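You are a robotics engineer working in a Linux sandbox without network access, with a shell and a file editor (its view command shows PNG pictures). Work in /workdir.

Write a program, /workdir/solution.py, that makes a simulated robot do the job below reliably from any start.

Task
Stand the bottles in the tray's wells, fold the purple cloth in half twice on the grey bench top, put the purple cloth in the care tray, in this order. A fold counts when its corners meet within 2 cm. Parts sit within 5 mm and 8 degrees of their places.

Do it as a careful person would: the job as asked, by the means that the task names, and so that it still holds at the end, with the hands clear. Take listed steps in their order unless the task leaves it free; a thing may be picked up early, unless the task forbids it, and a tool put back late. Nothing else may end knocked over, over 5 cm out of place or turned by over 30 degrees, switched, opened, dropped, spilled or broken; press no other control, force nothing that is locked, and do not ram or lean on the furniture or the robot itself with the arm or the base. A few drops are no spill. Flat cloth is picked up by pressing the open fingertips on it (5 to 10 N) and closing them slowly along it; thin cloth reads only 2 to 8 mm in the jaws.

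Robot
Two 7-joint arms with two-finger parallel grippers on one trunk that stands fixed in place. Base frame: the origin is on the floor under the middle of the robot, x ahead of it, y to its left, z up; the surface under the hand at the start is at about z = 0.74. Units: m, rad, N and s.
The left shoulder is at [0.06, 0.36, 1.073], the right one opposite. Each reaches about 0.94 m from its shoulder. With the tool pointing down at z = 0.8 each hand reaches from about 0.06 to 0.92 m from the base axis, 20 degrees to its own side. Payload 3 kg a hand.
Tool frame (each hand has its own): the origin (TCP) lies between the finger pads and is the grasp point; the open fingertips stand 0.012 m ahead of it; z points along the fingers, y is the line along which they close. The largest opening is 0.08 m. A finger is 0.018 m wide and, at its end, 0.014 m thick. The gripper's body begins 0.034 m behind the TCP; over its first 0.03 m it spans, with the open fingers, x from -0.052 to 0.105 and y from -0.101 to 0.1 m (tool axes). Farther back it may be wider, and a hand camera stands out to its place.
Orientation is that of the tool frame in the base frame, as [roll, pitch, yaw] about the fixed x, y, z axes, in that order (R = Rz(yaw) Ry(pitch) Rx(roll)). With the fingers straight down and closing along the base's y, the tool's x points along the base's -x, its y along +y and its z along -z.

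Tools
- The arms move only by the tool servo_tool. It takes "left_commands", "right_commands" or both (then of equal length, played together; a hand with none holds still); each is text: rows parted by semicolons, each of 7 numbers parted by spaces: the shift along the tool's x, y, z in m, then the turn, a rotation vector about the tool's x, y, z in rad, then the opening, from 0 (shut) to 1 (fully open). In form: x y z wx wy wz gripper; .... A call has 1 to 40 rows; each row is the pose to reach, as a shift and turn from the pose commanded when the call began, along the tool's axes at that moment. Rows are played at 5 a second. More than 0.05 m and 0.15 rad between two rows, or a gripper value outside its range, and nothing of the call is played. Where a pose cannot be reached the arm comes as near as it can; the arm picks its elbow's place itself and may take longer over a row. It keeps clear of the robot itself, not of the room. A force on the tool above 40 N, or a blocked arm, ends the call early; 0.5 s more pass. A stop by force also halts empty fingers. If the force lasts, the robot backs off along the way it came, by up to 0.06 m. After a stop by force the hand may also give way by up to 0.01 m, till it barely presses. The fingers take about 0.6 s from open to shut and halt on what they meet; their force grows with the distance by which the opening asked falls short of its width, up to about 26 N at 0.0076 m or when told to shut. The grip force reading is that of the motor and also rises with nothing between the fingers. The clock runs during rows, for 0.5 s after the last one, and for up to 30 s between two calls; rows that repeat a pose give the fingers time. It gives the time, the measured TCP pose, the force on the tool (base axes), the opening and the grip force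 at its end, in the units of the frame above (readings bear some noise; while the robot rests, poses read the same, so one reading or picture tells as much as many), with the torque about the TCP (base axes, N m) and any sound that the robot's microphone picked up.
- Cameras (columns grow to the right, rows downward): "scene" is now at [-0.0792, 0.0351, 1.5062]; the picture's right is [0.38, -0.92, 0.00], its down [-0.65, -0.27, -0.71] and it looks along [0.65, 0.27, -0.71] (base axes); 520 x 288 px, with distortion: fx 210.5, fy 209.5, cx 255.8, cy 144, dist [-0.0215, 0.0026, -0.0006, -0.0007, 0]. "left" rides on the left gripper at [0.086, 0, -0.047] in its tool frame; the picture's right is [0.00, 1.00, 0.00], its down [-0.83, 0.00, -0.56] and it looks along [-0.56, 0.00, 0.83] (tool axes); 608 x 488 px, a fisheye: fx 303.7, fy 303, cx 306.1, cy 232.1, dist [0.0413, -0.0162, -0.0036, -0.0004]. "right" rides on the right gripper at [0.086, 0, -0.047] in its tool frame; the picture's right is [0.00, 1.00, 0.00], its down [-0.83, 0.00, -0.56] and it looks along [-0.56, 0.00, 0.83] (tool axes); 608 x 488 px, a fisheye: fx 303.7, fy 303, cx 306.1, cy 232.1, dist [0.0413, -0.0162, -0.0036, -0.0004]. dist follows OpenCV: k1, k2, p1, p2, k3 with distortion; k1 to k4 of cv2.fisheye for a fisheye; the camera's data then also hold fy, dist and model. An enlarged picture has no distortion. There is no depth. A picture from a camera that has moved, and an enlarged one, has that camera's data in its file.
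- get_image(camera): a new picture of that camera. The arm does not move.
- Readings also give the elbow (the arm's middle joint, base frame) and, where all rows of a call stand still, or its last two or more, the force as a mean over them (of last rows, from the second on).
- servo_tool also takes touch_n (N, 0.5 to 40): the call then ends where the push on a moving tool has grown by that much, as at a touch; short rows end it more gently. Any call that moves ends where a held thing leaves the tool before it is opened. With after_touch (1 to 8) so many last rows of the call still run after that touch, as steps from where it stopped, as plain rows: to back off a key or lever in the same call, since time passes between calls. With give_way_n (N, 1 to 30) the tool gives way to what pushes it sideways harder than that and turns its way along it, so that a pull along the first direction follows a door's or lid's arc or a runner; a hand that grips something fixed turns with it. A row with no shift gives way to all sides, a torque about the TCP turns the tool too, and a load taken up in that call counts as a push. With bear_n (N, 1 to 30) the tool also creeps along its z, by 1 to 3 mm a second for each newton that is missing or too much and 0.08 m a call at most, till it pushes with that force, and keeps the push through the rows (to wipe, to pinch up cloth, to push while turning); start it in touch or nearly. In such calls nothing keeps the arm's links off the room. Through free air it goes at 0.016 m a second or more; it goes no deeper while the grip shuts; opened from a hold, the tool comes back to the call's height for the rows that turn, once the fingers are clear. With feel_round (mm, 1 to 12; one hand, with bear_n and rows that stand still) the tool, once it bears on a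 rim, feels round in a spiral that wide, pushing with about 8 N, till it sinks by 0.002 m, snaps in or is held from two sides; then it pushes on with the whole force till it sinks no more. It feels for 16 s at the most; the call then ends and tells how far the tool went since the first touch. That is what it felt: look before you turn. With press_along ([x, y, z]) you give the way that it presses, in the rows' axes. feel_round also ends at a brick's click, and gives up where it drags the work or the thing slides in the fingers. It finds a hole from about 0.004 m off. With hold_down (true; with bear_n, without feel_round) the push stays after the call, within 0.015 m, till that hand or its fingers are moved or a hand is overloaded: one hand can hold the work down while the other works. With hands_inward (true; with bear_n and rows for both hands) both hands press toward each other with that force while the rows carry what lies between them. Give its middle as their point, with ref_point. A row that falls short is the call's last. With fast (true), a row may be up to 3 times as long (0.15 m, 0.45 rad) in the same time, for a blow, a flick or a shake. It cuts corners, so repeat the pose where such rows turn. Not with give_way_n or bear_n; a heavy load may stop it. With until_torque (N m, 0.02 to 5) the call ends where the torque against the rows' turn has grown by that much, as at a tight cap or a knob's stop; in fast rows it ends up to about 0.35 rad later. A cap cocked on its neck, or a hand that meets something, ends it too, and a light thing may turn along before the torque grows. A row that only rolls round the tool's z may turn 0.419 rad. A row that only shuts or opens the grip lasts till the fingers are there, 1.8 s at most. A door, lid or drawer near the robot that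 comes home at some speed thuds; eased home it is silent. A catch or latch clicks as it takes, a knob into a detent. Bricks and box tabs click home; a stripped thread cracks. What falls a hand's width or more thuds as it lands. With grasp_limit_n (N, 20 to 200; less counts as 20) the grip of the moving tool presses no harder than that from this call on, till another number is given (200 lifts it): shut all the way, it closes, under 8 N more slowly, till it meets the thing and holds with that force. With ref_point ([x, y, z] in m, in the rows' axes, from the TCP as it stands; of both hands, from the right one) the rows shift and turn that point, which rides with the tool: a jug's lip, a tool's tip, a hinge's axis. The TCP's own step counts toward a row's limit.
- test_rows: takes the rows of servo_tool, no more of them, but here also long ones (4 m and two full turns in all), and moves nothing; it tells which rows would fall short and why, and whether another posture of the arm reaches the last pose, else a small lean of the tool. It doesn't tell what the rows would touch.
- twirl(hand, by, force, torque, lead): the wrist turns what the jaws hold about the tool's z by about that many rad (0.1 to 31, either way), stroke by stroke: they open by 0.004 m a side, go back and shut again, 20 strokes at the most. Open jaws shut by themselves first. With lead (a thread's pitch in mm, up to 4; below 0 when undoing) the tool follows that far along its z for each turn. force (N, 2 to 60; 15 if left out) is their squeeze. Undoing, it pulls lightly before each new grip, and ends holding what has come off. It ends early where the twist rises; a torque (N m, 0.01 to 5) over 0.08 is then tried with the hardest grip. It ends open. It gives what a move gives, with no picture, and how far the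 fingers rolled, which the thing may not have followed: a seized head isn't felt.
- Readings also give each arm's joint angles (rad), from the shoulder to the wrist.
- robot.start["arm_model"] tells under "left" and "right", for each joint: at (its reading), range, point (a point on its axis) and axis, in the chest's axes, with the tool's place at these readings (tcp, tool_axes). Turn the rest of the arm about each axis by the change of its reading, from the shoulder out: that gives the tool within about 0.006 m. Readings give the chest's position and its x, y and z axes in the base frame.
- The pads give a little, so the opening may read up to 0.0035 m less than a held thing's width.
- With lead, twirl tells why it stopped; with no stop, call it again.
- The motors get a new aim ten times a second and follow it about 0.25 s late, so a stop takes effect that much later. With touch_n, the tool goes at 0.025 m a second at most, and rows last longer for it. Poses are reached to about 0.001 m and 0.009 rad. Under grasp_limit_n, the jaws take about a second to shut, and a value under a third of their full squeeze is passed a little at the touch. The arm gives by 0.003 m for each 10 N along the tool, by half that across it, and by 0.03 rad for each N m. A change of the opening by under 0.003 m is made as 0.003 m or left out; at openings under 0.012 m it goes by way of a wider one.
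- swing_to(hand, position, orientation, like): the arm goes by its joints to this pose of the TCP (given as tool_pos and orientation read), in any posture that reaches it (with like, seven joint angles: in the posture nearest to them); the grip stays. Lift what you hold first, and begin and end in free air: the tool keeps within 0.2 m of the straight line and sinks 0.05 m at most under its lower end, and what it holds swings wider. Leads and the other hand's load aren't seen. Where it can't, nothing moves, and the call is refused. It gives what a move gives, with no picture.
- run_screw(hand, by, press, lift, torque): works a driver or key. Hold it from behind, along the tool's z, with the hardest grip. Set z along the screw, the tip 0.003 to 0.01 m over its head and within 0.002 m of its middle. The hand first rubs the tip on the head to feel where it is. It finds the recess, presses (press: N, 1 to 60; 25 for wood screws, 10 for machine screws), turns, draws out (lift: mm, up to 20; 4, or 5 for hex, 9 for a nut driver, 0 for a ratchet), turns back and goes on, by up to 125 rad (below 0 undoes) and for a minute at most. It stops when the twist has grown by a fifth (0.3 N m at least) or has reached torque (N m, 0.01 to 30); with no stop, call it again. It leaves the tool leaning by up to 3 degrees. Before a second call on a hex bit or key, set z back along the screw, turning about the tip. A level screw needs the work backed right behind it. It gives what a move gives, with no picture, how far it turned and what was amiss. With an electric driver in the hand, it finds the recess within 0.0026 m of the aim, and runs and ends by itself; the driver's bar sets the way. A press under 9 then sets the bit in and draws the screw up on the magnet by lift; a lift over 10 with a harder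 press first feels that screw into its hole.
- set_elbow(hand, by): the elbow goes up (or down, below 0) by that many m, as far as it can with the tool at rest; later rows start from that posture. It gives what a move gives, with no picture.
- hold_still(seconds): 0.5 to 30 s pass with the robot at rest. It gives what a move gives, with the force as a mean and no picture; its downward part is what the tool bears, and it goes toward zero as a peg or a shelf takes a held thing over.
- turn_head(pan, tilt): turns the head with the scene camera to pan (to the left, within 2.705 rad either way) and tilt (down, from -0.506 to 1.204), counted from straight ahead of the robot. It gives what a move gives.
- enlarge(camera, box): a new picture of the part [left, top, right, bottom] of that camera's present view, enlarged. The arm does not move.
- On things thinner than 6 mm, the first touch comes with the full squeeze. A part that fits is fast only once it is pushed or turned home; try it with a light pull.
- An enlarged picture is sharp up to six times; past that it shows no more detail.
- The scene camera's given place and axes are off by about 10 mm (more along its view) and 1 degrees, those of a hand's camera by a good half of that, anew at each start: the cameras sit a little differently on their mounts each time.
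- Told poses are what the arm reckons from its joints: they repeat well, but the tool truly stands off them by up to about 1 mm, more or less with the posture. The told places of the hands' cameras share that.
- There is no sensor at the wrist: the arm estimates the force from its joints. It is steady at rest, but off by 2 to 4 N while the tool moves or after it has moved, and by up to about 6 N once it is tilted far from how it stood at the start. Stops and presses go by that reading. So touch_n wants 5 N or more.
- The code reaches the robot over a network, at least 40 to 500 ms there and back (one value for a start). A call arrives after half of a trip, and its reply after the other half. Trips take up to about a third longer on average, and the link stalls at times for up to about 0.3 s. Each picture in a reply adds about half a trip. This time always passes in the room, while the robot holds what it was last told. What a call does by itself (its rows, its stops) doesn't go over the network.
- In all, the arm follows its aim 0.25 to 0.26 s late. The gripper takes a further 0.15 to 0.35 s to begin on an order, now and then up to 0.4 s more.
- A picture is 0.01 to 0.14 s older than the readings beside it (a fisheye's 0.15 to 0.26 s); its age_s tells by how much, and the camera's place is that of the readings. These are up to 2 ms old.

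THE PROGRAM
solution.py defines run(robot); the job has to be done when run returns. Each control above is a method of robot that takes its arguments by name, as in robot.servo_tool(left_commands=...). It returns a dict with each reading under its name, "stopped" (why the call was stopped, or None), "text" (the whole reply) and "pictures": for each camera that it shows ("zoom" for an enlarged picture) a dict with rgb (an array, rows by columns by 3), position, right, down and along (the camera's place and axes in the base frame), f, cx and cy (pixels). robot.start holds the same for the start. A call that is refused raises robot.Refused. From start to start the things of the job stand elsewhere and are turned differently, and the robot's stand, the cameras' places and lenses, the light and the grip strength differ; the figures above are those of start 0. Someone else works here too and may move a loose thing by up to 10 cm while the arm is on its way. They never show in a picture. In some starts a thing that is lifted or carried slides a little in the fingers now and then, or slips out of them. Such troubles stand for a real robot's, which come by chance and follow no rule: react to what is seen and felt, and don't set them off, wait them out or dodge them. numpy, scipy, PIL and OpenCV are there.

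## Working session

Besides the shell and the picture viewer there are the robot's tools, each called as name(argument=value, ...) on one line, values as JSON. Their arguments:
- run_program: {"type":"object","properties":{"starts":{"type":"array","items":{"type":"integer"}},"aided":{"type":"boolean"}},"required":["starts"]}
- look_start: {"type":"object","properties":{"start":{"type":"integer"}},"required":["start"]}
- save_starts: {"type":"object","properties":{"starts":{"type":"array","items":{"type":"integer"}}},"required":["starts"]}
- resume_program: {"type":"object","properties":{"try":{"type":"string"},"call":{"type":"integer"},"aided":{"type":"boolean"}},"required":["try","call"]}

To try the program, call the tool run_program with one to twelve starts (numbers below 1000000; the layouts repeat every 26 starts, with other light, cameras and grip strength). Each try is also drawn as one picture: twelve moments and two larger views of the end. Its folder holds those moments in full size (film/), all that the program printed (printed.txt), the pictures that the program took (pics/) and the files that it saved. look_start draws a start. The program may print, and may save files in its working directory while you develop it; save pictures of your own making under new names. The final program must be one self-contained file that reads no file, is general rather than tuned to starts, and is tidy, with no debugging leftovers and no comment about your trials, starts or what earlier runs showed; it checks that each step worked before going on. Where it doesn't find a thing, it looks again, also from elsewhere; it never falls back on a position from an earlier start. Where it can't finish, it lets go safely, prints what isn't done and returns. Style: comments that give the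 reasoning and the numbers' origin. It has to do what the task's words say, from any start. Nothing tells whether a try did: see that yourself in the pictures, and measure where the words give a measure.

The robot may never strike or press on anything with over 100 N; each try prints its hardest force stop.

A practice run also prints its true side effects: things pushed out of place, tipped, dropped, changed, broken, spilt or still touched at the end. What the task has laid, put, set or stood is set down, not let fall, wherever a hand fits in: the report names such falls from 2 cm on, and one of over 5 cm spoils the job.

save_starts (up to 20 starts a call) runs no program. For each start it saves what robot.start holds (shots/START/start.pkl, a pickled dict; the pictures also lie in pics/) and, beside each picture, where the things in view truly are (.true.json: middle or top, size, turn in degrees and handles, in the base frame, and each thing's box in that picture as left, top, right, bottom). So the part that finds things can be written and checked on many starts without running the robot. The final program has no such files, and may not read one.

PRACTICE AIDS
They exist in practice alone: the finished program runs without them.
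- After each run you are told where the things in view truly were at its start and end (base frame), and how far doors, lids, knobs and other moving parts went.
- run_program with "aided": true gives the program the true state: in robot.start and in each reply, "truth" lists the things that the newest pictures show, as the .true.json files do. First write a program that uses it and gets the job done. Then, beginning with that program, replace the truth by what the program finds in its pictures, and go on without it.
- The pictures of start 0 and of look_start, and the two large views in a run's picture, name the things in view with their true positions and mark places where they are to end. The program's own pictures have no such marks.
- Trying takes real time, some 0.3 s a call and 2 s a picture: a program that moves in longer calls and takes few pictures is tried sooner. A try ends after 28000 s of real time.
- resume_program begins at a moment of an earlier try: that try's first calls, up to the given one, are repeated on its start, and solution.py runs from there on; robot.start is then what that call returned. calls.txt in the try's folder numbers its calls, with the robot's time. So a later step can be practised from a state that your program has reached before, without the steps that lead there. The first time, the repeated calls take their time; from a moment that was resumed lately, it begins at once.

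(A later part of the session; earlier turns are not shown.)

```bash
cd /workdir && wc -l src/*.py && cat src/p0_core.py
```

```text
  463 src/p0_core.py
  305 src/p1_things.py
  207 src/p2_bench.py
  258 src/p3_bottles.py
  118 src/p4_outline.py
  213 src/p5_handling.py
  315 src/p6_folding.py
   55 src/p9_main.py
 1934 total
"""Stand three bottles in the tray's wells, fold the cloth twice, lay it in the tray.

All lengths are in metres and all places in the base frame. A hand's pose is the array
[x, y, z, yaw, lean, roll]; with the three angles at zero the fingers point straight down
and the camera sits on the side of the robot.
"""
from collections import namedtuple
from contextlib import suppress
from itertools import permutations, product

import cv2
import numpy as np
from scipy import ndimage
from scipy.optimize import least_squares
from scipy.spatial.transform import Rotation

HANDS = ("left", "right")
SIDE = {"left": 1.0, "right": -1.0}
OTHER = {"left": "right", "right": "left"}
UP = np.array([0.0, 0.0, 1.0])

# From the robot's description.
BENCH_Z = 0.74
SHOULDER = {hand: np.array([0.06, 0.36 * SIDE[hand], 1.073]) for hand in HANDS}
FINGERTIP = 0.012                       # the tips stand this far ahead of the TCP
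FULL_OPENING = 0.08
CAMERA_AT = np.array([0.086, 0.0, -0.047])
CAMERA_TILT = 0.597                     # a hand's camera looks this far across its fingers
ROW_SHIFT, ROW_TURN = 0.048, 0.14       # just under what one row may do

# At this height the fingertips pass over the tallest bottle with 5 cm to spare.
CRUISE_Z = 0.92

# Where an idle hand waits: over everything on the bench, and out of the other hand's reach.
PARK = {hand: np.array([0.40, 0.58 * SIDE[hand], 1.10, 0, 0, 0]) for hand in HANDS}

# Postures, alike for both arms. With the elbow on top, all joints are far from their stops as
# long as the fingers point down. Tilted near the robot they would line up with the forearm,
# where the wrist has to spin round; by the arm model, an elbow well out keeps 0.4 rad from that.
ELBOW_UP = [0.0, -0.4, 0.0, 2.4, 0.0, 1.1, 0.0]
ELBOW_OUT = [-1.1, 0.85, 1.5, 2.6, -1.1, 0.8, -0.3]


class Setback(Exception):
    """A step did not work out; the caller looks again and has another go."""


# ------------------------------------------------------------------------------ geometry

def unit(v):
    v = np.asarray(v, float)
    return v / (np.linalg.norm(v, axis=-1, keepdims=True) + 1e-12)


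def length(v):
    return np.linalg.norm(v, axis=-1)


def heading(angle):
    return np.stack([np.cos(angle), np.sin(angle)], -1)


def bearing(v):
    return np.arctan2(v[..., 1], v[..., 0])


def wrap(angle, period=2 * np.pi):
    return (angle + period / 2) % period - period / 2


def across(v):
    """A level vector turned a quarter to the left."""
    return np.stack([-v[..., 1], v[..., 0]], -1)


def at_height(xy, z):
    xy = np.asarray(xy, float)[..., :2]
    return np.concatenate([xy, np.broadcast_to(z, xy.shape[:-1])[..., None]], -1)


def ranked(choices):
    """The things of some (merit, thing) pairs, the best first."""
    return [thing for _, thing in sorted(choices, key=lambda choice: -choice[0])]


def pose_at(xy, z, yaw=0.0, lean=0.0):
    return np.array([xy[0], xy[1], z, yaw, lean, 0.0])


def shifted(pose, by):
    return pose + np.r_[by, np.zeros(6 - len(by))]


def raised(pose, z):
    return shifted(pose, [0, 0, z - pose[2]])


def backed_off(pose, by):
    return shifted(pose, -by * tool_axes(pose)[:, 2])


def tool_axes(pose):
    """The tool's axes as columns. A positive lean points the fingers away from the camera."""
    turn = Rotation.from_euler("ZYX", [pose[3], -pose[4], pose[5]])
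    return turn.as_matrix() * [-1, 1, -1]


def reach_left(hand, pose, strain=0.0):
    """How much reach the arm has to spare at this pose; below zero it is out of reach.

    From the arm model: the last joint's axis is met 0.207 behind the TCP, the wrist lies
    0.088 beside that and can get 0.719 from the shoulder, of which 0.70 is used, or by some
    strain more. The last joint turns 2.08 rad inward and 3.65 outward; the elbow's swing
    takes up some 0.4.
    """
    along = tool_axes(pose)[:, 2]
    out = pose[:3] - 0.207 * along - SHOULDER[hand]
    wrist = out - 0.088 * unit(out - (out @ along) * along)
    inward = SIDE[hand] * (pose[3] - bearing(out))
    return min(0.70 + strain - length(wrist), 0.2 * (1.65 - inward), 0.2 * (inward + 3.3))


def pose_to_view(point, distance, yaw, lean):
    """The pose whose camera has a point in the clear part of its view, above the fingers."""
    pose = pose_at([0, 0], 0, yaw, lean)
    axes = tool_axes(pose)
    sight = axes @ [-np.sin(CAMERA_TILT - 0.2), 0, np.cos(CAMERA_TILT - 0.2)]
    return shifted(pose, point - distance * sight - axes @ CAMERA_AT)


class Grid:
    """A level raster of the base frame: rows run along x, columns along y."""

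    def __init__(self, low, high, cell):
        self.low, self.cell = np.array(low, float), cell
        self.xy = np.stack(np.meshgrid(*(np.arange(a, b, cell) for a, b in zip(low, high)),
                                       indexing="ij"), -1)

    def place(self, index):
        return self.low + np.asarray(index) * self.cell

    def read(self, values, xy):
        index = np.moveaxis((np.asarray(xy) - self.low) / self.cell, -1, 0)
        flat = ndimage.map_coordinates(values.astype(np.float32), index.reshape(2, -1), order=1)
        return flat.reshape(index.shape[1:])


# All of the bench that a hand can get to.
WORKSPACE = Grid((0.24, -0.50), (1.02, 0.86), 0.004)


# ------------------------------------------------------------------------------ pictures

class Picture:
    """A picture with its lens, and with the camera's pose as corrected for its mount."""

    def __init__(self, data, camera, mount, grey):
        self.data, self.camera, self.grey = data, camera, grey
        self.layers = {}
        self.posts = []             # top and radius of upright things that hide what is behind them
        told = np.stack([data["right"], data["down"], data["along"]], 1)
        self.position = data["position"] + told @ mount[:3]
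        self.axes = told @ Rotation.from_rotvec(mount[3:]).as_matrix()
        self.size = np.array(data["rgb"].shape[1::-1])

    def remounted(self, mount):
        twin = Picture(self.data, self.camera, mount, self.grey)
        twin.layers = self.layers
        return twin

    def project(self, points):
        x, y, z = np.moveaxis((points - self.position) @ self.axes, -1, 0)
        lens, k = self.data, self.data.get("dist")
        if lens.get("model") == "fisheye":
            r = np.hypot(x, y) + 1e-12
            t = np.arctan2(r, z)
            scale = t * (1 + k[0] * t**2 + k[1] * t**4 + k[2] * t**6 + k[3] * t**8) / r
        else:
            z = np.maximum(z, 1e-3)
            r2 = np.minimum((x * x + y * y) / z**2, 4.0)
            scale = (1 + k[0] * r2 + k[1] * r2**2) / z if k is not None else 1 / z
        return np.stack([lens["cx"] + lens["f"] * scale * x,
                         lens["cy"] + lens.get("fy", lens["f"]) * scale * y], -1)

    def sees(self, points):
        """Whether points fall in the frame, clear of the hand's fingers, the dark rim and posts."""
        pixels = self.project(points)
        inside = ((pixels > 2) & (pixels < self.size - 3)).all(-1)
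        if self.camera in HANDS:
            x, y, z = np.moveaxis(unit((points - self.position) @ self.axes), -1, 0)
            inside &= (y < 0.24) & (z > 0.50)
        for top, radius in self.posts:
            # How near the line of sight comes to the post's axis, once it is below its top.
            ray, to_top = points - self.position, top - self.position
            nearest = np.clip(ray[..., :2] @ to_top[:2] / length(ray[..., :2])**2,
                              np.clip(to_top[2] / ray[..., 2], 0, 1), 1)
            inside &= length(nearest[..., None] * ray[..., :2] - to_top[:2]) > radius
        return inside

    def pixel_size(self, point):
        return length(point - self.position) / self.data["f"]

    def layer(self, name):
        """One measure of colour for every pixel, with the bench top as neutral and as 1."""
        if not self.layers:
            smooth = cv2.GaussianBlur(self.data["rgb"].astype(np.float32), (0, 0), 0.8)
            r, g, b = np.moveaxis((smooth + 4) / self.grey.astype(np.float32), -1, 0)
            red, blue = np.log(r / g), np.log(b / g)
            light = (r + g + b) / 3
            self.layers.update(red=red, blue=blue, light=light, dark=-light, unblue=-b,
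                               warm=red - blue, tint=np.hypot(red, blue))
        return self.layers[name]

    def read(self, name, pixels):
        return ndimage.map_coordinates(self.layer(name), [pixels[..., 1], pixels[..., 0]],
                                       order=1, mode="nearest")


def bench_grey(data):
    """The bench top's colour to this camera: the median of the neutral pixels that fall on it."""
    plain = Picture(data, None, np.zeros(6), None)
    points = at_height(Grid((0.45, -0.45), (0.90, 0.50), 0.01).xy, BENCH_Z)
    u, v = plain.project(points)[plain.sees(points)].astype(int).T
    colours = data["rgb"][v, u] + 4.0
    tint = np.ptp(np.log(colours), axis=1)
    return np.median(colours[tint <= np.percentile(tint, 60)], axis=0)


def ramp(value, low, high):
    """0 at low, 1 at high and straight between them: a soft threshold."""
    return np.clip((value - low) / (high - low), 0, 1)


# A stretch of a model's outline: its points, a step outward from each of them, and the layer
# that falls off in that direction.
Edge = namedtuple("Edge", "points outward layer")


def trace(picture, edge, reach):
    """Where, within reach of a modelled edge, the picture has it: pixels, normals, found."""
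    pixels = picture.project(edge.points)
    normals = across(unit(np.gradient(pixels, axis=0)))
    outward = picture.project(edge.points + 0.002 * edge.outward) - pixels
    normals *= np.sign((outward * normals).sum(1))[:, None]
    span = max(2.5, reach / picture.pixel_size(edge.points.mean(0)))
    steps = np.arange(-span, span, 0.2)
    values = picture.read(edge.layer, pixels[:, None] + steps[:, None] * normals[:, None])
    fall = -ndimage.gaussian_filter1d(values, 4, axis=1, order=1, mode="nearest") / 0.2
    best = fall.argmax(1)
    # Grain gives slopes of about 0.01 a pixel; a real edge is several times steeper.
    found = (fall.max(1) > 0.03) & (best > 2) & (best < len(steps) - 3) & picture.sees(edge.points)
    return pixels + steps[best, None] * normals, normals, found


def fit_edges(model, guess, spread, reaches):
    """Fit a model's numbers to the edges in pictures, searching ever more narrowly.

    model(numbers) gives (picture, edge) pairs; spread says how far each number may plausibly
    lie from its guess. Returns the numbers and the share of the visible outline that lies
    within 0.7 mm of an edge, which tells a true fit from a false one.
    """
    guess = np.array(guess, float)
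    numbers = guess
    for reach in reaches:
        traced = [trace(picture, edge, reach) for picture, edge in model(numbers)]

        def misfit(trial):
            rows = [((picture.project(edge.points) - pixels) * normals).sum(1)[found]
                    * picture.pixel_size(edge.points[0])
                    for (picture, edge), (pixels, normals, found) in zip(model(trial), traced)]
            return np.concatenate(rows + [0.0003 * (trial - guess) / spread])

        result = least_squares(misfit, numbers, loss="cauchy", f_scale=reach / 5,
                               x_scale=spread, max_nfev=15, gtol=None)
        numbers = result.x
    visible = sum(picture.sees(edge.points).sum() for picture, edge in model(numbers))
    return numbers, (np.abs(result.fun[:-len(guess)]) < 0.0007).sum() / max(visible, 20)


# ------------------------------------------------------------------------------ the robot

class Rig:
    """The robot's controls in terms of absolute poses and corrected pictures."""

    def __init__(self, robot):
        self.robot = robot
        self.readings = robot.start
        self.aim = {hand: np.zeros(6) for hand in HANDS}
        self.aim = {hand: self.pose(hand) for hand in HANDS}
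        self.opening = {hand: FULL_OPENING if self.width(hand) > 0.03 else 0.0 for hand in HANDS}
        self.mount = {camera: np.zeros(6) for camera in (*HANDS, "scene")}
        self.lens, self.grey = {}, {}

    def pose(self, hand):
        axes = Rotation.from_euler("xyz", self.readings[hand + "_orientation"]).as_matrix()
        yaw, pitch, roll = Rotation.from_matrix(axes * [-1, 1, -1]).as_euler("ZYX")
        yaw = self.aim[hand][3] + wrap(yaw - self.aim[hand][3])
        return np.r_[self.readings[hand + "_tool_pos"], yaw, -pitch, roll]

    def width(self, hand):
        return self.readings[hand + "_width"]

    def rows(self, hand, track):
        start, axes = self.aim[hand], tool_axes(self.aim[hand])
        rows = [[*(pose[:3] - start[:3]) @ axes,
                 *Rotation.from_matrix(axes.T @ tool_axes(pose)).as_rotvec(),
                 opening / FULL_OPENING] for pose, opening in track]
        return "; ".join(" ".join(f"{value:.5f}" for value in row) for row in rows)

    def play(self, tracks, **options):
        """Play a list of (pose, opening) for each hand. Returns why it stopped, or None."""
        for first in range(0, len(next(iter(tracks.values()))), 40):
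            part = {hand: track[first:first + 40] for hand, track in tracks.items()}
            self.readings = self.robot.servo_tool(
                **{hand + "_commands": self.rows(hand, track) for hand, track in part.items()},
                **options)
            stopped, short = self.readings["stopped"], False
            for hand, track in part.items():
                self.aim[hand], self.opening[hand] = track[-1]
                measured = self.pose(hand)
                off = measured - self.aim[hand]
                short |= length(off[:3]) > 0.01 or length(off[3:]) > 0.04
                # Rows count from the commanded pose, which a stop or a press leaves elsewhere.
                if length(off[3:]) > 0.016 or "measured one" in (stopped or ""):
                    self.aim[hand] = measured
                elif length(off[:3]) > 0.003 or stopped or "bear_n" in options:
                    self.aim[hand] = np.r_[measured[:3], self.aim[hand][3:]]
            if stopped or short:
                break
        return stopped

    def legs(self, routes, speed, turn=ROW_TURN):
        """Rows along each hand's poses in turn, with the hands in step and every leg eased."""
        tracks = {hand: [] for hand in routes}
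        at = dict(self.aim)
        for goals in zip(*routes.values()):
            ways = {hand: goal - at[hand] for hand, goal in zip(routes, goals)}
            rows = max(max(length(way[:3]) / min(speed / 5, ROW_SHIFT), length(way[3:]) / turn)
                       for way in ways.values())
            count = int(np.ceil(1.3 * rows + 1e-9))
            for u in np.arange(1, count + 1) / count:
                eased = u - 0.25 * np.sin(2 * np.pi * u) / (2 * np.pi)
                for hand, way in ways.items():
                    tracks[hand].append((at[hand] + eased * way, self.opening[hand]))
            at.update(zip(routes, goals))
        return tracks

    def move_hands(self, routes, speed=0.24):
        """Take hands through free air, and make sure that they got there."""
        # The last row is repeated: a hand's picture is a quarter of a second old.
        tracks = {hand: track + track[-1:] for hand, track in self.legs(routes, speed).items()}
        for _ in range(3):
            stopped = self.play(tracks)
            if stopped:
                raise Setback(stopped)
            misses = np.max([[length((self.pose(hand) - pose) * [1, 1, 1, 0.1, 0.1, 0.1])
                              for pose, _ in track] for hand, track in tracks.items()], axis=0)
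            if misses[-1] < 0.008:
                return
            self.raise_elbows(*HANDS)
            rest = {hand: [pose for pose, _ in track[misses.argmin():]] for hand, track in tracks.items()}
            tracks = self.legs(rest, 2 * speed)
        raise Setback("a hand fell short of its pose")

    def can_follow(self, hand, poses):
        """Whether the arm, from the posture it is in, would get through all of these poses."""
        track, at = [], self.aim[hand]
        for pose in poses:
            count = int(max(length((pose - at)[:3]) / 0.2, length((pose - at)[3:]) / 0.5)) + 1
            track += [(at + (pose - at) * (i + 1) / count, 0.0) for i in range(count)]
            at = pose
        reply = self.robot.test_rows(**{hand + "_commands": self.rows(hand, track[:40])})
        return "fall short" not in reply["text"]

    def move(self, hand, *poses, speed=0.24):
        self.move_hands({hand: poses}, speed)

    def way_to(self, hand, pose):
        """Poses that rise to a safe height, cross over and come down on a pose."""
        return [raised(p, max(p[2], CRUISE_Z)) for p in (self.aim[hand], pose)] + [pose]

    def travel(self, hand, pose):
        self.move(hand, *self.way_to(hand, pose))

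    def settle(self, hand, pose):
        """Come onto a pose more closely than one move does, by making up what is missing."""
        for _ in range(3):
            off = pose - self.pose(hand)
            if length(off[:2]) < 0.0004 and length(off[3:]) < 0.006:
                break
            self.move(hand, self.aim[hand] + off, speed=0.08)

    def touch_down(self, hand, z, force=6.0):
        """Go straight down to z at the most. Returns whether something was met."""
        tracks = self.legs({hand: [raised(self.aim[hand], z)]}, speed=0.05)
        return bool(self.play(tracks, touch_n=force))

    def grip(self, openings):
        self.play({hand: [(self.aim[hand], opening)] * 2 for hand, opening in openings.items()})

    def park(self, *hands):
        routes = {hand: [raised(self.aim[hand], max(self.aim[hand][2], 1.0)), PARK[hand]]
                  for hand in hands if length(self.aim[hand] - PARK[hand]) > 0.01}
        if routes:
            self.move_hands(routes)
        self.unwind(*hands)

    def swing(self, hand, pose, posture):
        """Go to a pose in a chosen posture. Only for an empty hand, high up and far from the other."""
        self.readings = self.robot.swing_to(
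            hand=hand, position=pose[:3].tolist(), like=posture,
            orientation=Rotation.from_matrix(tool_axes(pose)).as_euler("xyz").tolist())
        self.aim[hand] = pose
        if self.readings["stopped"]:
            self.aim[hand] = self.pose(hand)
            raise Setback(self.readings["stopped"])

    def unwind(self, *hands):
        """Swing back an arm whose shoulder has turned over, or whose elbow is far out."""
        for hand in hands:
            joints = self.readings[hand + "_joint angles"]
            if abs(joints[0]) > 1.7 or abs(joints[2]) > 0.8:
                # If that is refused the arm works on as it is, with less to spare.
                with suppress(self.robot.Refused):
                    self.swing(hand, self.aim[hand], ELBOW_UP)

    def raise_elbows(self, *hands):
        """Put elbows back on top. They wander as the hands move, till the arms meet each other."""
        for hand in hands:
            # The third joint is at zero when the elbow is straight over the line to the hand.
            if abs(self.readings[hand + "_joint angles"][2]) > 0.45:
                self.readings = self.robot.set_elbow(hand=hand, by=0.3)

    def look(self, camera):
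        data = self.robot.get_image(camera=camera)["pictures"][camera]
        self.lens[camera] = data
        if camera not in self.grey:
            self.grey[camera] = bench_grey(data)
        return Picture(data, camera, self.mount[camera], self.grey[camera])

    def look_closely(self, hand, points):
        """An enlarged picture from a hand's camera that takes in the given points."""
        if hand not in self.lens:
            self.look(hand)
        pose = self.pose(hand)
        axes = tool_axes(pose)
        sin, cos = np.sin(CAMERA_TILT), np.cos(CAMERA_TILT)
        now = dict(self.lens[hand], position=pose[:3] + axes @ CAMERA_AT, right=axes[:, 1],
                   down=axes @ [-cos, 0, -sin], along=axes @ [-sin, 0, cos])
        whole = Picture(now, hand, self.mount[hand], None)
        pixels = whole.project(np.reshape(points, (-1, 3)))
        low = np.clip(pixels.min(0), 0, whole.size - 60)
        high = np.clip(pixels.max(0), low + 60, whole.size)
        reply = self.robot.enlarge(camera=hand, box=[int(v) for v in (*low, *high)])
        return Picture(reply["pictures"]["zoom"], hand, self.mount[hand], self.grey[hand])


def cube(middle, half):
    """The corners of a box, to say what a picture should take in."""
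    signs = np.array([[x, y, z] for x in (-1, 1) for y in (-1, 1) for z in (-1, 1)])
    return middle + signs * half
```

```bash
cd /workdir && cat src/p3_bottles.py
```

```text
# ------------------------------------------------------------------------------ the bottle step

CAP_OPENING = 0.044         # 12 mm to spare on either side of a cap
FOOT_CLEARANCE = 0.015      # a carried bottle just passes over leads and their plugs
STANDOFF = 0.07             # from this far back the camera sees a whole bottle


def poses_round(hand, point, lean, obstacles, strain=0.0):
    """The poses at a point with this lean that are in reach and clear, the best first."""
    ahead = bearing(point - SHOULDER[hand])
    choices = []
    for turn in SIDE[hand] * np.arange(-3.2, 1.5, 0.2):
        pose = pose_at(point, point[2], ahead + turn, lean)
        near = (pose, backed_off(pose, STANDOFF), raised(pose, 0.96))
        if all(reach_left(hand, p, strain) > 0 for p in near):
            gap = min(hand_clearance(p, CAP_OPENING, obstacles)
                      for p in (pose, backed_off(pose, STANDOFF / 2)))
            if gap > 0.002:
                choices.append((min(gap, 0.015) - 0.002 * abs(wrap(pose[3])), pose))
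    return ranked(choices)


def plan_carry(bench, hand, bottle, start, goal, floor):
    """Poses to take a bottle by its cap and to set it down, as upright as reach allows.

    A bottle is round, so the hand may turn on the way; only its lean has to stay.
    """
    obstacles = bench.obstacles(but=bottle)
    start, goal = at_height(start, BENCH_Z + bottle.grip_height), at_height(goal, floor + bottle.grip_height)
    for strain, lean in product((0.0, 0.008, 0.015), (0.0, 0.25, 0.45, -0.45, 0.65, -0.65, 0.9, -0.9)):
        takes = poses_round(hand, start, lean, obstacles, strain)
        puts = takes and poses_round(hand, goal, lean, obstacles)
        if puts:
            return takes[0], puts[0]
    return None


def relay_place(bench, bottle):
    """A clear spot that both hands reach, for bottles that are too far for the left hand."""
    room = ndimage.distance_transform_edt(bench.bare & ~bench.cloth) * WORKSPACE.cell
    room = np.minimum(room, 0.06)
    for other, xy in bench.bottles.items():
        if other != bottle:
            room = np.minimum(room, length(WORKSPACE.xy - xy) - 0.04)
    farthest = np.max([length(WORKSPACE.xy - SHOULDER[hand][:2]) for hand in HANDS], axis=0)
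    score = room - np.maximum(farthest - 0.74, 0) - 0.02 * length(WORKSPACE.xy - bench.bottles[bottle])
    return WORKSPACE.place(np.unravel_index(score.argmax(), score.shape))


def carrying_route(bench, hand, bottle, start, goal):
    """Poses that carry a bottle round what is in its way, as low as may be.

    Should it slip out of the fingers, it then drops a finger's width and stays upright.
    """
    obstacles = bench.obstacles(but=bottle)
    way = (goal - start)[:2]
    u = np.linspace(0, 1, 200)[:, None]
    choices = []
    for share, bulge in product((0.15, 0.5, 0.85), np.arange(-0.9, 0.91, 0.1)):
        curve = start + u * (goal - start)
        curve[:, :2] += 2 * u * (1 - u) * ((share - 0.5) * way + bulge * across(way))
        # Evenly spaced at one row each: 0.11 m or 0.5 rad a second.
        rows = np.r_[0, np.cumsum(length(np.diff(curve, axis=0) * [45, 45, 0, 10, 0, 0]))]
        poses = curve[np.searchsorted(rows, np.linspace(0, rows[-1], int(rows[-1]) + 3)[:-1])]
        poses = np.vstack([poses, goal])
        near = length(poses[:, None, :2] - obstacles[:, :2]) < bottle.radius + 0.022
        tops = np.where(near, obstacles[:, 2], BENCH_Z).max(1)
        feet = (tops - 0.02 * np.abs(np.subtract.outer(*2 * [np.arange(len(tops))]))).max(1)
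        poses[:, 2] = feet + FOOT_CLEARANCE + bottle.grip_height
        cost = ((feet - BENCH_Z + 0.01)**2 + 0.0003 * (1 - WORKSPACE.read(bench.bare, poses[:, :2]))).sum()
        over_bench = poses[:, 0].min() > min(bench.edge + 0.05, start[0] - 0.003, goal[0] - 0.003)
        in_reach = min(reach_left(hand, pose) for pose in poses) > min(reach_left(hand, start), 0)
        choices.append((cost + (not over_bench) + (not in_reach) * (1 + abs(bulge)), poses))
    poses = min(choices, key=lambda choice: choice[0])[1]
    for pose in poses:
        # The hand has to pass the other bottles, too.
        while hand_clearance(pose, 2 * Bottle.CAP_RADIUS, obstacles) < 0.006:
            pose[2] += 0.005
    poses[:, 2] = ndimage.maximum_filter1d(poses[:, 2], 2, origin=-1)
    return poses


def bottle_box(bottle, xy):
    return cube(at_height(xy, BENCH_Z + bottle.height / 2), [0.035, 0.035, bottle.height / 2 + 0.01])


def holds_cap(rig, hand):
    return abs(rig.width(hand) - 2 * Bottle.CAP_RADIUS + 0.0015) < 0.004


def grip_cap(rig, hand, bottle, pose):
    rig.move(hand, pose, speed=0.15)
    rig.grip({hand: 0.0})
    if not holds_cap(rig, hand):
        let_go_of_bottle(rig, hand)
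        raise Setback(f"the fingers missed the cap of the {bottle.name}")


def take_bottle(rig, hand, bottle, pose):
    """Come close, look again in case the bottle was moved meanwhile, and grip its cap."""
    rig.opening[hand] = CAP_OPENING
    rig.travel(hand, backed_off(pose, STANDOFF))
    for _ in range(3):
        picture = rig.look_closely(hand, bottle_box(bottle, pose[:2]))
        xy, share = fit_bottle(picture, bottle, pose[:2])
        if share < 0.5:
            raise Setback(f"the {bottle.name} is not where it was seen")
        miss, pose = length(xy - pose[:2]), np.r_[xy, pose[2:]]
        if miss < 0.004:
            break
        rig.move(hand, backed_off(pose, STANDOFF))
    grip_cap(rig, hand, bottle, pose)


def let_go_of_bottle(rig, hand):
    rig.grip({hand: CAP_OPENING})
    rig.move(hand, backed_off(rig.aim[hand], STANDOFF), speed=0.15)


def held_bottle(rig, hand, bottle):
    """The held bottle's foot, by a close look."""
    pose = rig.pose(hand)
    foot = pose[:3] - bottle.grip_height * UP
    picture = rig.look_closely(hand, cube(foot + 0.04 * UP, [0.03, 0.03, 0.04]))
    seen_foot, _, share = fit_tilted_bottle([picture], bottle, foot, UP, held=True)
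    return seen_foot if share > 0.4 else foot


def carry_bottle(bench, hand, bottle, put):
    rig = bench.rig
    rig.move(hand, *carrying_route(bench, hand, bottle, rig.aim[hand], put))
    if not holds_cap(rig, hand):
        raise Setback(f"the {bottle.name} slipped out of the fingers")


def set_on_bench(bench, hand, bottle, put):
    carry_bottle(bench, hand, bottle, put)
    bench.rig.touch_down(hand, put[2] - 0.003)
    let_go_of_bottle(bench.rig, hand)


def set_in_well(bench, bottle, put):
    """Line the held bottle up with its well by sight, and lower it. Returns whether it went in."""
    rig = bench.rig
    carry_bottle(bench, "left", bottle, put)
    hover = rig.aim["left"]
    # Seen by the same camera from the same place, well and bottle share their errors.
    tray, share = fit_tray(bench.tray, rig.look_closely("left", tray_box(bench.tray)))
    middle = on_tray(tray if share > 0.4 else bench.tray, bottle.well)
    for nudge in ([0, 0], *(1.2 * WELL_PLAY * heading(np.arange(5) * 0.8 * np.pi))):
        foot = held_bottle(rig, "left", bottle)
        well = at_height(middle + nudge, TRAY_RIM_Z + 0.005)
        over = shifted(rig.pose("left"), well - foot)
        rig.move("left", raised(over, hover[2]), over, speed=0.15)
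        rig.settle("left", over)
        rig.touch_down("left", over[2] - 0.034)
        # The well is 25 mm deep; a bottle on its rim has come down by 5 only.
        if over[2] - rig.pose("left")[2] > 0.024:
            let_go_of_bottle(rig, "left")
            return True
        rig.move("left", raised(over, hover[2]), speed=0.15)
    return False


def righting_route(take, put):
    """Lift a fallen bottle over the tray's rim, swing it round to its new place, and tip it up."""
    high = max(take[2] + 0.06, put[2] + 0.015)
    return [raised(take, high), pose_at(put, high, put[3], take[4]), raised(put, high),
            shifted(put, [0, 0, 0.012])]


def plan_righting(bench, bottle, foot, axis):
    """A hand, and its poses to take a fallen bottle by the cap and stand it on a clear spot.

    A bottle that lies too far off for that is only brought there, still lying.
    """
    rig, place = bench.rig, relay_place(bench, bottle)
    # A hand that leans so far may meet the bench top itself.
    obstacles = np.vstack([bench.obstacles(but=bottle),
                           at_height(WORKSPACE.xy[::4, ::4].reshape(-1, 2), BENCH_Z)])
    cap = foot + bottle.grip_height * axis
    cap[2] = max(cap[2], BENCH_Z + 0.016)
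    fallen = np.arccos(axis[2])
    for leans, turn, z in (((0.25, 0.0, 0.55), fallen, BENCH_Z + bottle.grip_height),
                           ((0.0, -0.3, -0.6), 0.0, BENCH_Z + bottle.radius + 0.004)):
        choices = []
        # The camera is beyond the cap's end or over the foot; the fingers lean toward the foot.
        for hand, beyond, lean, turns in product(HANDS, (1, -1), leans, (-1, 0, 1)):
            lean = min(lean, fallen)
            take = pose_at(cap, cap[2], bearing(-beyond * axis) + 2 * np.pi * turns, beyond * lean)
            if min(reach_left(hand, pose, 0.008) for pose in (take, backed_off(take, STANDOFF))) > 0:
                gap = min(hand_clearance(take, CAP_OPENING, obstacles), 0.002)
                for put in poses_round(hand, at_height(place, z), beyond * (lean - turn), obstacles)[::2]:
                    # The wrist has most to spare with the fingers pointing away from the shoulder.
                    outward = tool_axes(put)[:2, 2] @ unit(place - SHOULDER[hand][:2])
                    liking = 3 * lean + beyond + outward - abs(put[3] - take[3]) / 3
                    choices.append((gap + 0.001 * liking, (hand, take, put)))
        for hand, take, put in ranked(choices)[:20]:
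            way = rig.way_to(hand, backed_off(take, STANDOFF))
            if rig.can_follow(hand, [*way, take, *righting_route(take, put), backed_off(put, STANDOFF)]):
                return hand, take, put
    raise Setback(f"no hand can get at the fallen {bottle.name}")


def right_bottle(bench, bottle, foot, axis):
    """Stand a fallen bottle up again on the bench."""
    rig = bench.rig
    hand = "left" if foot[1] > 0 else "right"
    rig.park(OTHER[hand])
    middle, pictures = foot + bottle.height / 2 * axis, []
    for turn in (-0.6, 0.6):        # two sides of it give its height
        pose = pose_to_view(middle, 0.26, bearing(middle - SHOULDER[hand]) + turn, 0.1)
        rig.move(hand, within_reach(hand, raised(pose, max(pose[2], CRUISE_Z))))
        pictures.append(rig.look_closely(hand, cube(middle, 0.07)))
    foot, axis, share = max((fit_tilted_bottle(pictures, bottle, *guess) for guess in
                             ((foot, axis), (middle - 0.02 * UP, UP))), key=lambda fit: fit[2])
    if share < 0.35:
        raise Setback(f"the fallen {bottle.name} can't be made out")
    rig.park(hand)
    hand, take, put = plan_righting(bench, bottle, foot, axis)
    rig.opening[hand] = CAP_OPENING
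    rig.travel(hand, backed_off(take, STANDOFF))
    grip_cap(rig, hand, bottle, take)
    rig.move(hand, *righting_route(take, put), speed=0.15)
    rig.touch_down(hand, put[2] - 0.005)
    let_go_of_bottle(rig, hand)


def stand_bottles(bench):
    """Look, and take the next bottle a stage on. Returns True once all stand in their wells."""
    rig = bench.rig
    places = bench.find_bottles()
    if not places:
        return True
    bottle, (start, axis) = next(iter(places.items()))
    if axis[2] < 0.5:
        right_bottle(bench, bottle, start, axis)
        return False
    plan = plan_carry(bench, "left", bottle, start, on_tray(bench.tray, bottle.well), TRAY_FLOOR_Z)
    if plan is not None and abs(plan[0][4]) < 0.3 and reach_left("left", plan[0]) > 0:
        rig.park("right")
        take_bottle(rig, "left", bottle, plan[0])
        taken = rig.aim["left"]
        if not set_in_well(bench, bottle, plan[1]):
            set_on_bench(bench, "left", bottle, taken)
            bench.find_tray()
            raise Setback(f"the {bottle.name} would not go into its well")
        return False
    relay = relay_place(bench, bottle)
    plans = {hand: plan_carry(bench, hand, bottle, start, relay, BENCH_Z) for hand in HANDS}
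    able = [hand for hand in HANDS if plans[hand] is not None]
    if not able:
        raise Setback(f"no hand can get at the {bottle.name}")
    hand = min(able, key=lambda hand: abs(plans[hand][0][4]) - reach_left(hand, plans[hand][0]))
    rig.park(OTHER[hand])
    take_bottle(rig, hand, bottle, plans[hand][0])
    set_on_bench(bench, hand, bottle, plans[hand][1])
    return False
```

```bash
cd /workdir && cat src/p1_things.py
```

```text
# ------------------------------------------------------------------------------ the tray

# Measured in rectified close-ups. In the tray's own frame x runs along the row of wells,
# from the widest to the narrowest, and y from the compartment to the wells.
TRAY_HALF = np.array([0.110, 0.138])
TRAY_RIM_Z = BENCH_Z + 0.030
TRAY_FLOOR_Z = BENCH_Z + 0.005
COMPARTMENT = np.array([0.0, -0.028])   # its middle; inside it is 0.21 square
WELL_PLAY = 0.0015                      # each well's radius exceeds its bottle's by this


class Bottle(namedtuple("Bottle", "name radius height hue well")):
    """A kind of bottle. The hue is the bearing of its colour in the (red, blue) layers."""

    CAP_RADIUS, CAP_HEIGHT = 0.010, 0.016
    LABEL_FROM = 0.0305

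    @property
    def label_to(self):
        """Where the label's white ends; its top seventh is a dark band."""
        return self.LABEL_FROM + 0.86 * (self.height - 0.035 - self.LABEL_FROM)

    @property
    def shoulder(self):
        return self.height - 0.032

    @property
    def grip_height(self):
        """With the TCP here the pads cover the cap and the tips stay off the shoulder."""
        return self.height - 0.007


# Tallest first, so that the hand's body passes over those that still stand about.
BOTTLES = (Bottle("polish bottle", 0.0200, 0.110, np.radians(-56), (-0.068, 0.110)),
           Bottle("cleaner bottle", 0.0165, 0.098, np.radians(-143), (0.004, 0.110)),
           Bottle("oil bottle", 0.0130, 0.086, np.radians(-81), (0.072, 0.110)))


def on_tray(tray, xy):
    """Places of the tray's frame in the base frame; a tray is [x, y, yaw]."""
    xy = np.asarray(xy, float)
    return tray[:2] + xy[..., :1] * heading(tray[2]) + xy[..., 1:] * across(heading(tray[2]))


def past_compartment(tray, xy):
    """How far places lie beyond the compartment's walls; below zero they are inside."""
    axes = np.stack([heading(tray[2]), across(heading(tray[2]))], 1)
    return np.abs((xy - on_tray(tray, COMPARTMENT)) @ axes).max(-1) - 0.105


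def tray_edges(tray, picture, layer="unblue", wells=True):
    """The tray's outline as the picture should show it, and the far rims of its wells."""
    edges = []
    for out in np.array([[1, 0], [-1, 0], [0, 1], [0, -1]]):
        local = (out + np.linspace(-0.92, 0.92, 24)[:, None] * across(out)) * TRAY_HALF
        normal = on_tray(tray, out) - tray[:2]
        # A side that faces the camera shows its foot, any other its rim. The compartment's
        # walls are rounded off at both, by about a millimetre.
        rounded = local[:, 1] < 0.082
        if (picture.position[:2] - on_tray(tray, out * TRAY_HALF)) @ normal > 0:
            z, inset = BENCH_Z, 0.0005 + 0.0008 * rounded
        else:
            z, inset = TRAY_RIM_Z - 0.0015 * rounded, 0.0002 + 0 * rounded
        edges.append(Edge(at_height(on_tray(tray, local - inset[:, None] * out), z),
                          at_height(normal, 0), layer))
    for bottle in BOTTLES if wells else ():
        middle = on_tray(tray, bottle.well)
        ring = heading(bearing(middle - picture.position[:2]) + np.linspace(-1.2, 1.2, 14))
        edges.append(Edge(at_height(middle + (bottle.radius + WELL_PLAY) * ring, TRAY_RIM_Z),
                          at_height(-ring, 0), "light"))
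    return edges


def tray_box(tray):
    corners = on_tray(tray, cube(np.zeros(3), 1)[:, :2] * (TRAY_HALF + 0.03))
    return at_height(corners, np.tile([BENCH_Z, TRAY_RIM_Z], 4))


def spot_tray(pictures):
    """The tray's rough place: a rectangle of its size with wood inside and none around it."""
    points = at_height(WORKSPACE.xy, TRAY_RIM_Z - 0.01)
    votes, views = 0, 0
    for picture in pictures:
        pixels, seen = picture.project(points), picture.sees(points)
        # The wood's red reads 0.22 to 0.35, that of the brown floor 0.13 at the most.
        wood = (ramp(picture.read("red", pixels), 0.12, 0.22)
                * ramp(picture.read("blue", pixels), -0.05, -0.20))
        votes, views = votes + seen * (2 * wood - 1), views + seen
    votes = (votes / np.maximum(views, 1)).astype(np.float32)
    offsets = Grid((-0.22, -0.22), (0.222, 0.222), WORKSPACE.cell).xy
    best = (0.0, None)
    for yaw in np.arange(0, np.pi, np.radians(3)):
        beyond = (np.abs(offsets @ np.stack([heading(yaw), across(heading(yaw))], 1))
                  - TRAY_HALF).max(-1)
        inside, around = beyond < 0, (beyond >= 0) & (beyond < 0.025)
        template = (inside / inside.sum() - around / around.sum()).astype(np.float32) / 2
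        score = cv2.filter2D(votes, -1, template, borderType=cv2.BORDER_CONSTANT)
        if score.max() > best[0]:
            peak = np.unravel_index(score.argmax(), score.shape)
            best = (score.max(), np.r_[WORKSPACE.place(peak), yaw])
    return best[1] if best[0] > 0.4 else None


def facing_wells(tray, picture):
    """The outline fits both ways round; take the way in which the wells' dark mouths fit too."""
    def contrast(trial):
        ring = heading(np.linspace(0, 2 * np.pi, 24, endpoint=False))
        total = 0.0
        for bottle in BOTTLES:
            inner, outer = (np.log(picture.read("light", picture.project(at_height(
                on_tray(trial, bottle.well) + (bottle.radius + margin) * ring, TRAY_RIM_Z))))
                for margin in (-0.003, 0.005))
            total += np.abs(outer - inner).mean()
        return total
    return max((tray, tray + [0, 0, np.pi]), key=contrast)


def fit_tray(tray, picture, rough=False):
    """The tray's exact place from a close or a rough one, and how well it fits there."""
    spread = [0.02, 0.02, 0.1]
    # A bottle may stand in any of the wells, or be held over it.
    picture.posts = [(at_height(on_tray(tray, bottle.well), TRAY_FLOOR_Z + bottle.height + 0.05),
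                      bottle.radius + 0.005) for bottle in BOTTLES]
    if rough:
        tray, _ = fit_edges(lambda t: [(picture, e) for e in tray_edges(t, picture, "warm", False)],
                            tray, spread, (0.012, 0.005))
    return fit_edges(lambda t: [(picture, e) for e in tray_edges(t, picture)],
                     tray, spread, (0.003, 0.0015))


def fit_mounts(tray, pictures):
    """The tray's place together with how both hands' cameras truly sit on their mounts.

    The tray keeps still while the cameras turn and shift, so only the true mounts make its
    outline fit in all pictures at once.
    """
    def model(numbers, **how):
        mounts = dict(zip(HANDS, numbers[3:].reshape(2, 6)))
        true = [picture.remounted(mounts[picture.camera]) for picture in pictures]
        return [(p, edge) for p in true for edge in tray_edges(numbers[:3], p, **how)]

    spread = np.r_[0.02, 0.02, 0.1, np.tile([0.005] * 3 + [0.01] * 3, 2)]
    numbers, _ = fit_edges(lambda n: model(n, layer="warm", wells=False),
                           np.r_[tray, np.zeros(12)], spread, (0.018, 0.007))
    first = pictures[0].remounted(numbers[3:9])
    numbers[:3] = facing_wells(numbers[:3], first)
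    numbers, share = fit_edges(model, numbers, spread, (0.003, 0.0015))
    return numbers[:3], dict(zip(HANDS, numbers[3:].reshape(2, 6))), share


# ------------------------------------------------------------------------------ the bottles

def bottle_likeness(picture, bottle, feet, axis, sunk=False):
    """From 0 to 1: coloured body, pale label, coloured shoulder and black cap, each in place."""
    sight = picture.position - feet
    facing = unit(sight - (sight * axis).sum(-1, keepdims=True) * axis)

    def part(radius, height):
        pixels = picture.project(feet + radius * facing + height * axis)
        return [picture.read(name, pixels) for name in ("red", "blue", "light")]

    def coloured(red, blue, tint, tolerance):
        off_hue = np.abs(wrap(np.arctan2(blue, red) - bottle.hue))
        return (ramp(np.hypot(red, blue), tint / 2, tint)
                * ramp(off_hue, tolerance + 0.15, tolerance))

    # The shoulder faces the light and shows the full colour; sheen dulls the body's.
    shoulder = coloured(*part((bottle.radius + 0.008) / 2, bottle.shoulder + 0.005)[:2], 0.9, 0.15)
    body = coloured(*part(bottle.radius, bottle.LABEL_FROM / 2)[:2], 0.35, 0.45)
    red, blue, light = part(bottle.radius, (bottle.LABEL_FROM + bottle.label_to) / 2)
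    label = ramp(np.hypot(red, blue), 0.4, 0.2) * ramp(light, 0.4, 0.6)
    red, blue, light = part(0.003, bottle.height - 0.004)
    cap = ramp(np.hypot(red, blue), 0.25, 0.12) * ramp(light, 0.7, 0.45)
    seen = picture.sees(feet) & picture.sees(feet + bottle.height * axis)
    # In a well the body is hidden, and a neighbour may hide the label.
    return seen * cap * shoulder * (1.0 if sunk else (0.3 + 0.7 * body) * (0.2 + 0.8 * label))


def stands_in_well(pictures, tray, bottle):
    feet = at_height(on_tray(tray, bottle.well) + Grid([-0.002] * 2, [0.003] * 2, 0.002).xy, TRAY_FLOOR_Z)
    return max(bottle_likeness(picture, bottle, feet, UP, sunk=True).max() for picture in pictures) > 0.6


def spot_bottle(pictures, bottle):
    """The rough foot and axis of a bottle that stands or lies anywhere, or None."""
    middles = at_height(WORKSPACE.xy, BENCH_Z + bottle.radius)
    # To save time, a lying bottle is sought only about cells of a strong, warm or green colour.
    near = ndimage.binary_dilation(np.any([
        picture.sees(middles) & (picture.read("blue", picture.project(middles)) < -0.35)
        & (picture.read("tint", picture.project(middles)) > 0.7) for picture in pictures], 0),
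        iterations=3)
    poses = [(np.ones_like(near), -bottle.radius * UP, UP)]
    poses += [(near, -bottle.shoulder * axis, axis)
              for axis in at_height(heading(np.arange(0, 2 * np.pi, 0.16)), 0)]
    best = (0.0, None)
    for cells, to_foot, axis in poses:
        scores = np.zeros((len(pictures), *cells.shape), np.float32)
        scores[:, cells] = [bottle_likeness(picture, bottle, middles[cells] + to_foot, axis)
                            for picture in pictures]
        # The cameras' errors part the pictures' peaks by a cell or two, so each is widened.
        scores = ndimage.gaussian_filter(ndimage.maximum_filter(scores, (1, 3, 3)), (0, 1, 1))
        total = (scores**2).sum(0)
        peak = np.unravel_index(total.argmax(), total.shape)
        # Leads, wood and print score up to 0.35, a bottle seen from the side close to 1.
        if scores.max(0)[peak] > 0.45 and total[peak] > best[0]:
            best = (total[peak], (middles[peak] + to_foot, axis))
    return best[1]


def bottle_edges(picture, bottle, foot, axis, held=False):
    """A bottle's outline and the label's two rims. In the hand, the fingers hide the cap."""
    sight = picture.position - foot
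    sight = sight - (sight @ axis) * axis
    facing, distance = unit(sight), length(sight)
    sideways = np.cross(axis, facing)

    def around(angles):
        return np.cos(angles)[:, None] * facing + np.sin(angles)[:, None] * sideways

    def arc(radius, height, outward, layer, behind=0.0):
        ring = around(behind + np.linspace(-1.1, 1.1, 16))
        return Edge(foot + radius * ring + height * axis, outward * axis, layer)

    def flanks(radius, low, high, layer):
        tangent = np.arccos(min(radius / distance, 1.0))
        heights = np.linspace(low, high, 10)[:, None]
        return [Edge(foot + radius * out + heights * axis, out, layer)
                for out in around(np.array([-tangent, tangent]))]

    edges = [arc(bottle.radius, bottle.LABEL_FROM, 1, "unblue"),
             arc(bottle.radius, bottle.label_to, 1, "light")]
    if held:
        return edges + flanks(bottle.radius, bottle.LABEL_FROM + 0.001, bottle.label_to, "light")
    top = bottle.height
    return (edges + [arc(bottle.CAP_RADIUS - 0.0003, top, 1, "dark", np.pi)]
            + flanks(bottle.radius, 0.004, bottle.LABEL_FROM - 0.002, "unblue")
            + flanks(bottle.CAP_RADIUS, top - 0.012, top - 0.002, "dark"))


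def fit_bottle(picture, bottle, xy, floor=BENCH_Z):
    """A standing bottle's exact place, and how well it fits there."""
    def model(place):
        foot = at_height(place, floor)
        return [(picture, edge) for edge in bottle_edges(picture, bottle, foot, UP)]
    return fit_edges(model, xy, [0.02, 0.02], (0.007, 0.003, 0.0015))


def fit_tilted_bottle(pictures, bottle, foot, axis, held=False):
    """A bottle's foot and axis in any pose. In the hand, the grip has fixed most of that."""
    pivot, shift, tilt, reaches = ((bottle.grip_height, 0.002, 0.02, (0.006, 0.003, 0.0012)) if held else
                                   (bottle.height / 2, 0.01, 0.2, (0.012, 0.006, 0.003, 0.0015)))
    sideways = np.linalg.svd(axis[None])[2][1:]

    def posed(numbers):
        tilted = unit(axis + numbers[3:] @ sideways)
        return foot + numbers[:3] + pivot * (axis - tilted), tilted

    def model(numbers):
        return [(picture, edge) for picture in pictures
                for edge in bottle_edges(picture, bottle, *posed(numbers), held)]

    numbers, share = fit_edges(model, np.zeros(5), [shift] * 3 + [tilt] * 2, reaches)
    return *posed(numbers), share


# ------------------------------------------------------------------------------ the bench

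def purple(picture, pixels):
    """From 0 to 1. The cloth's blue reads 0.3 to 0.7; blue leads and print lack its red."""
    return (ramp(picture.read("blue", pixels), 0.08, 0.24)
            * ramp(picture.read("red", pixels), -0.08, 0.0))


def largest_patch(mask):
    labels, count = ndimage.label(mask)
    return labels == 1 + np.bincount(labels.ravel())[1:].argmax() if count else mask


def cloth_cells(pictures):
    """The cells of the workspace that most pictures show purple."""
    points = at_height(WORKSPACE.xy, BENCH_Z + 0.01)
    votes = sum(picture.sees(points) * (purple(picture, picture.project(points)) - 0.45)
                for picture in pictures)
    return largest_patch(ndimage.binary_opening(votes > 0, iterations=2))


def bare_cells(pictures):
    """The cells of the workspace that are bare bench top, or lie under the cloth.

    Bare top is neutral in colour and smooth; shadows are too soft to count as edges. A cell
    is bare if any picture shows it so, since tall things hide other cells in each. The
    floor is cut off by the bench's edge, so only the largest patch is kept.
    """
    points = at_height(WORKSPACE.xy, BENCH_Z)
    bare = False
    for picture in pictures:
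        pixels = picture.project(points)
        light = picture.read("light", pixels)
        slope = ndimage.gaussian_gradient_magnitude(np.log(light), 0.7)
        rough = (picture.read("tint", pixels) > 0.16) | (slope > 0.05) | (light < 0.5)
        cloth = ndimage.binary_dilation(purple(picture, pixels) > 0.5, iterations=5)
        bare = bare | (picture.sees(points) & (cloth | ~ndimage.binary_dilation(rough)))
    return largest_patch(bare)
```

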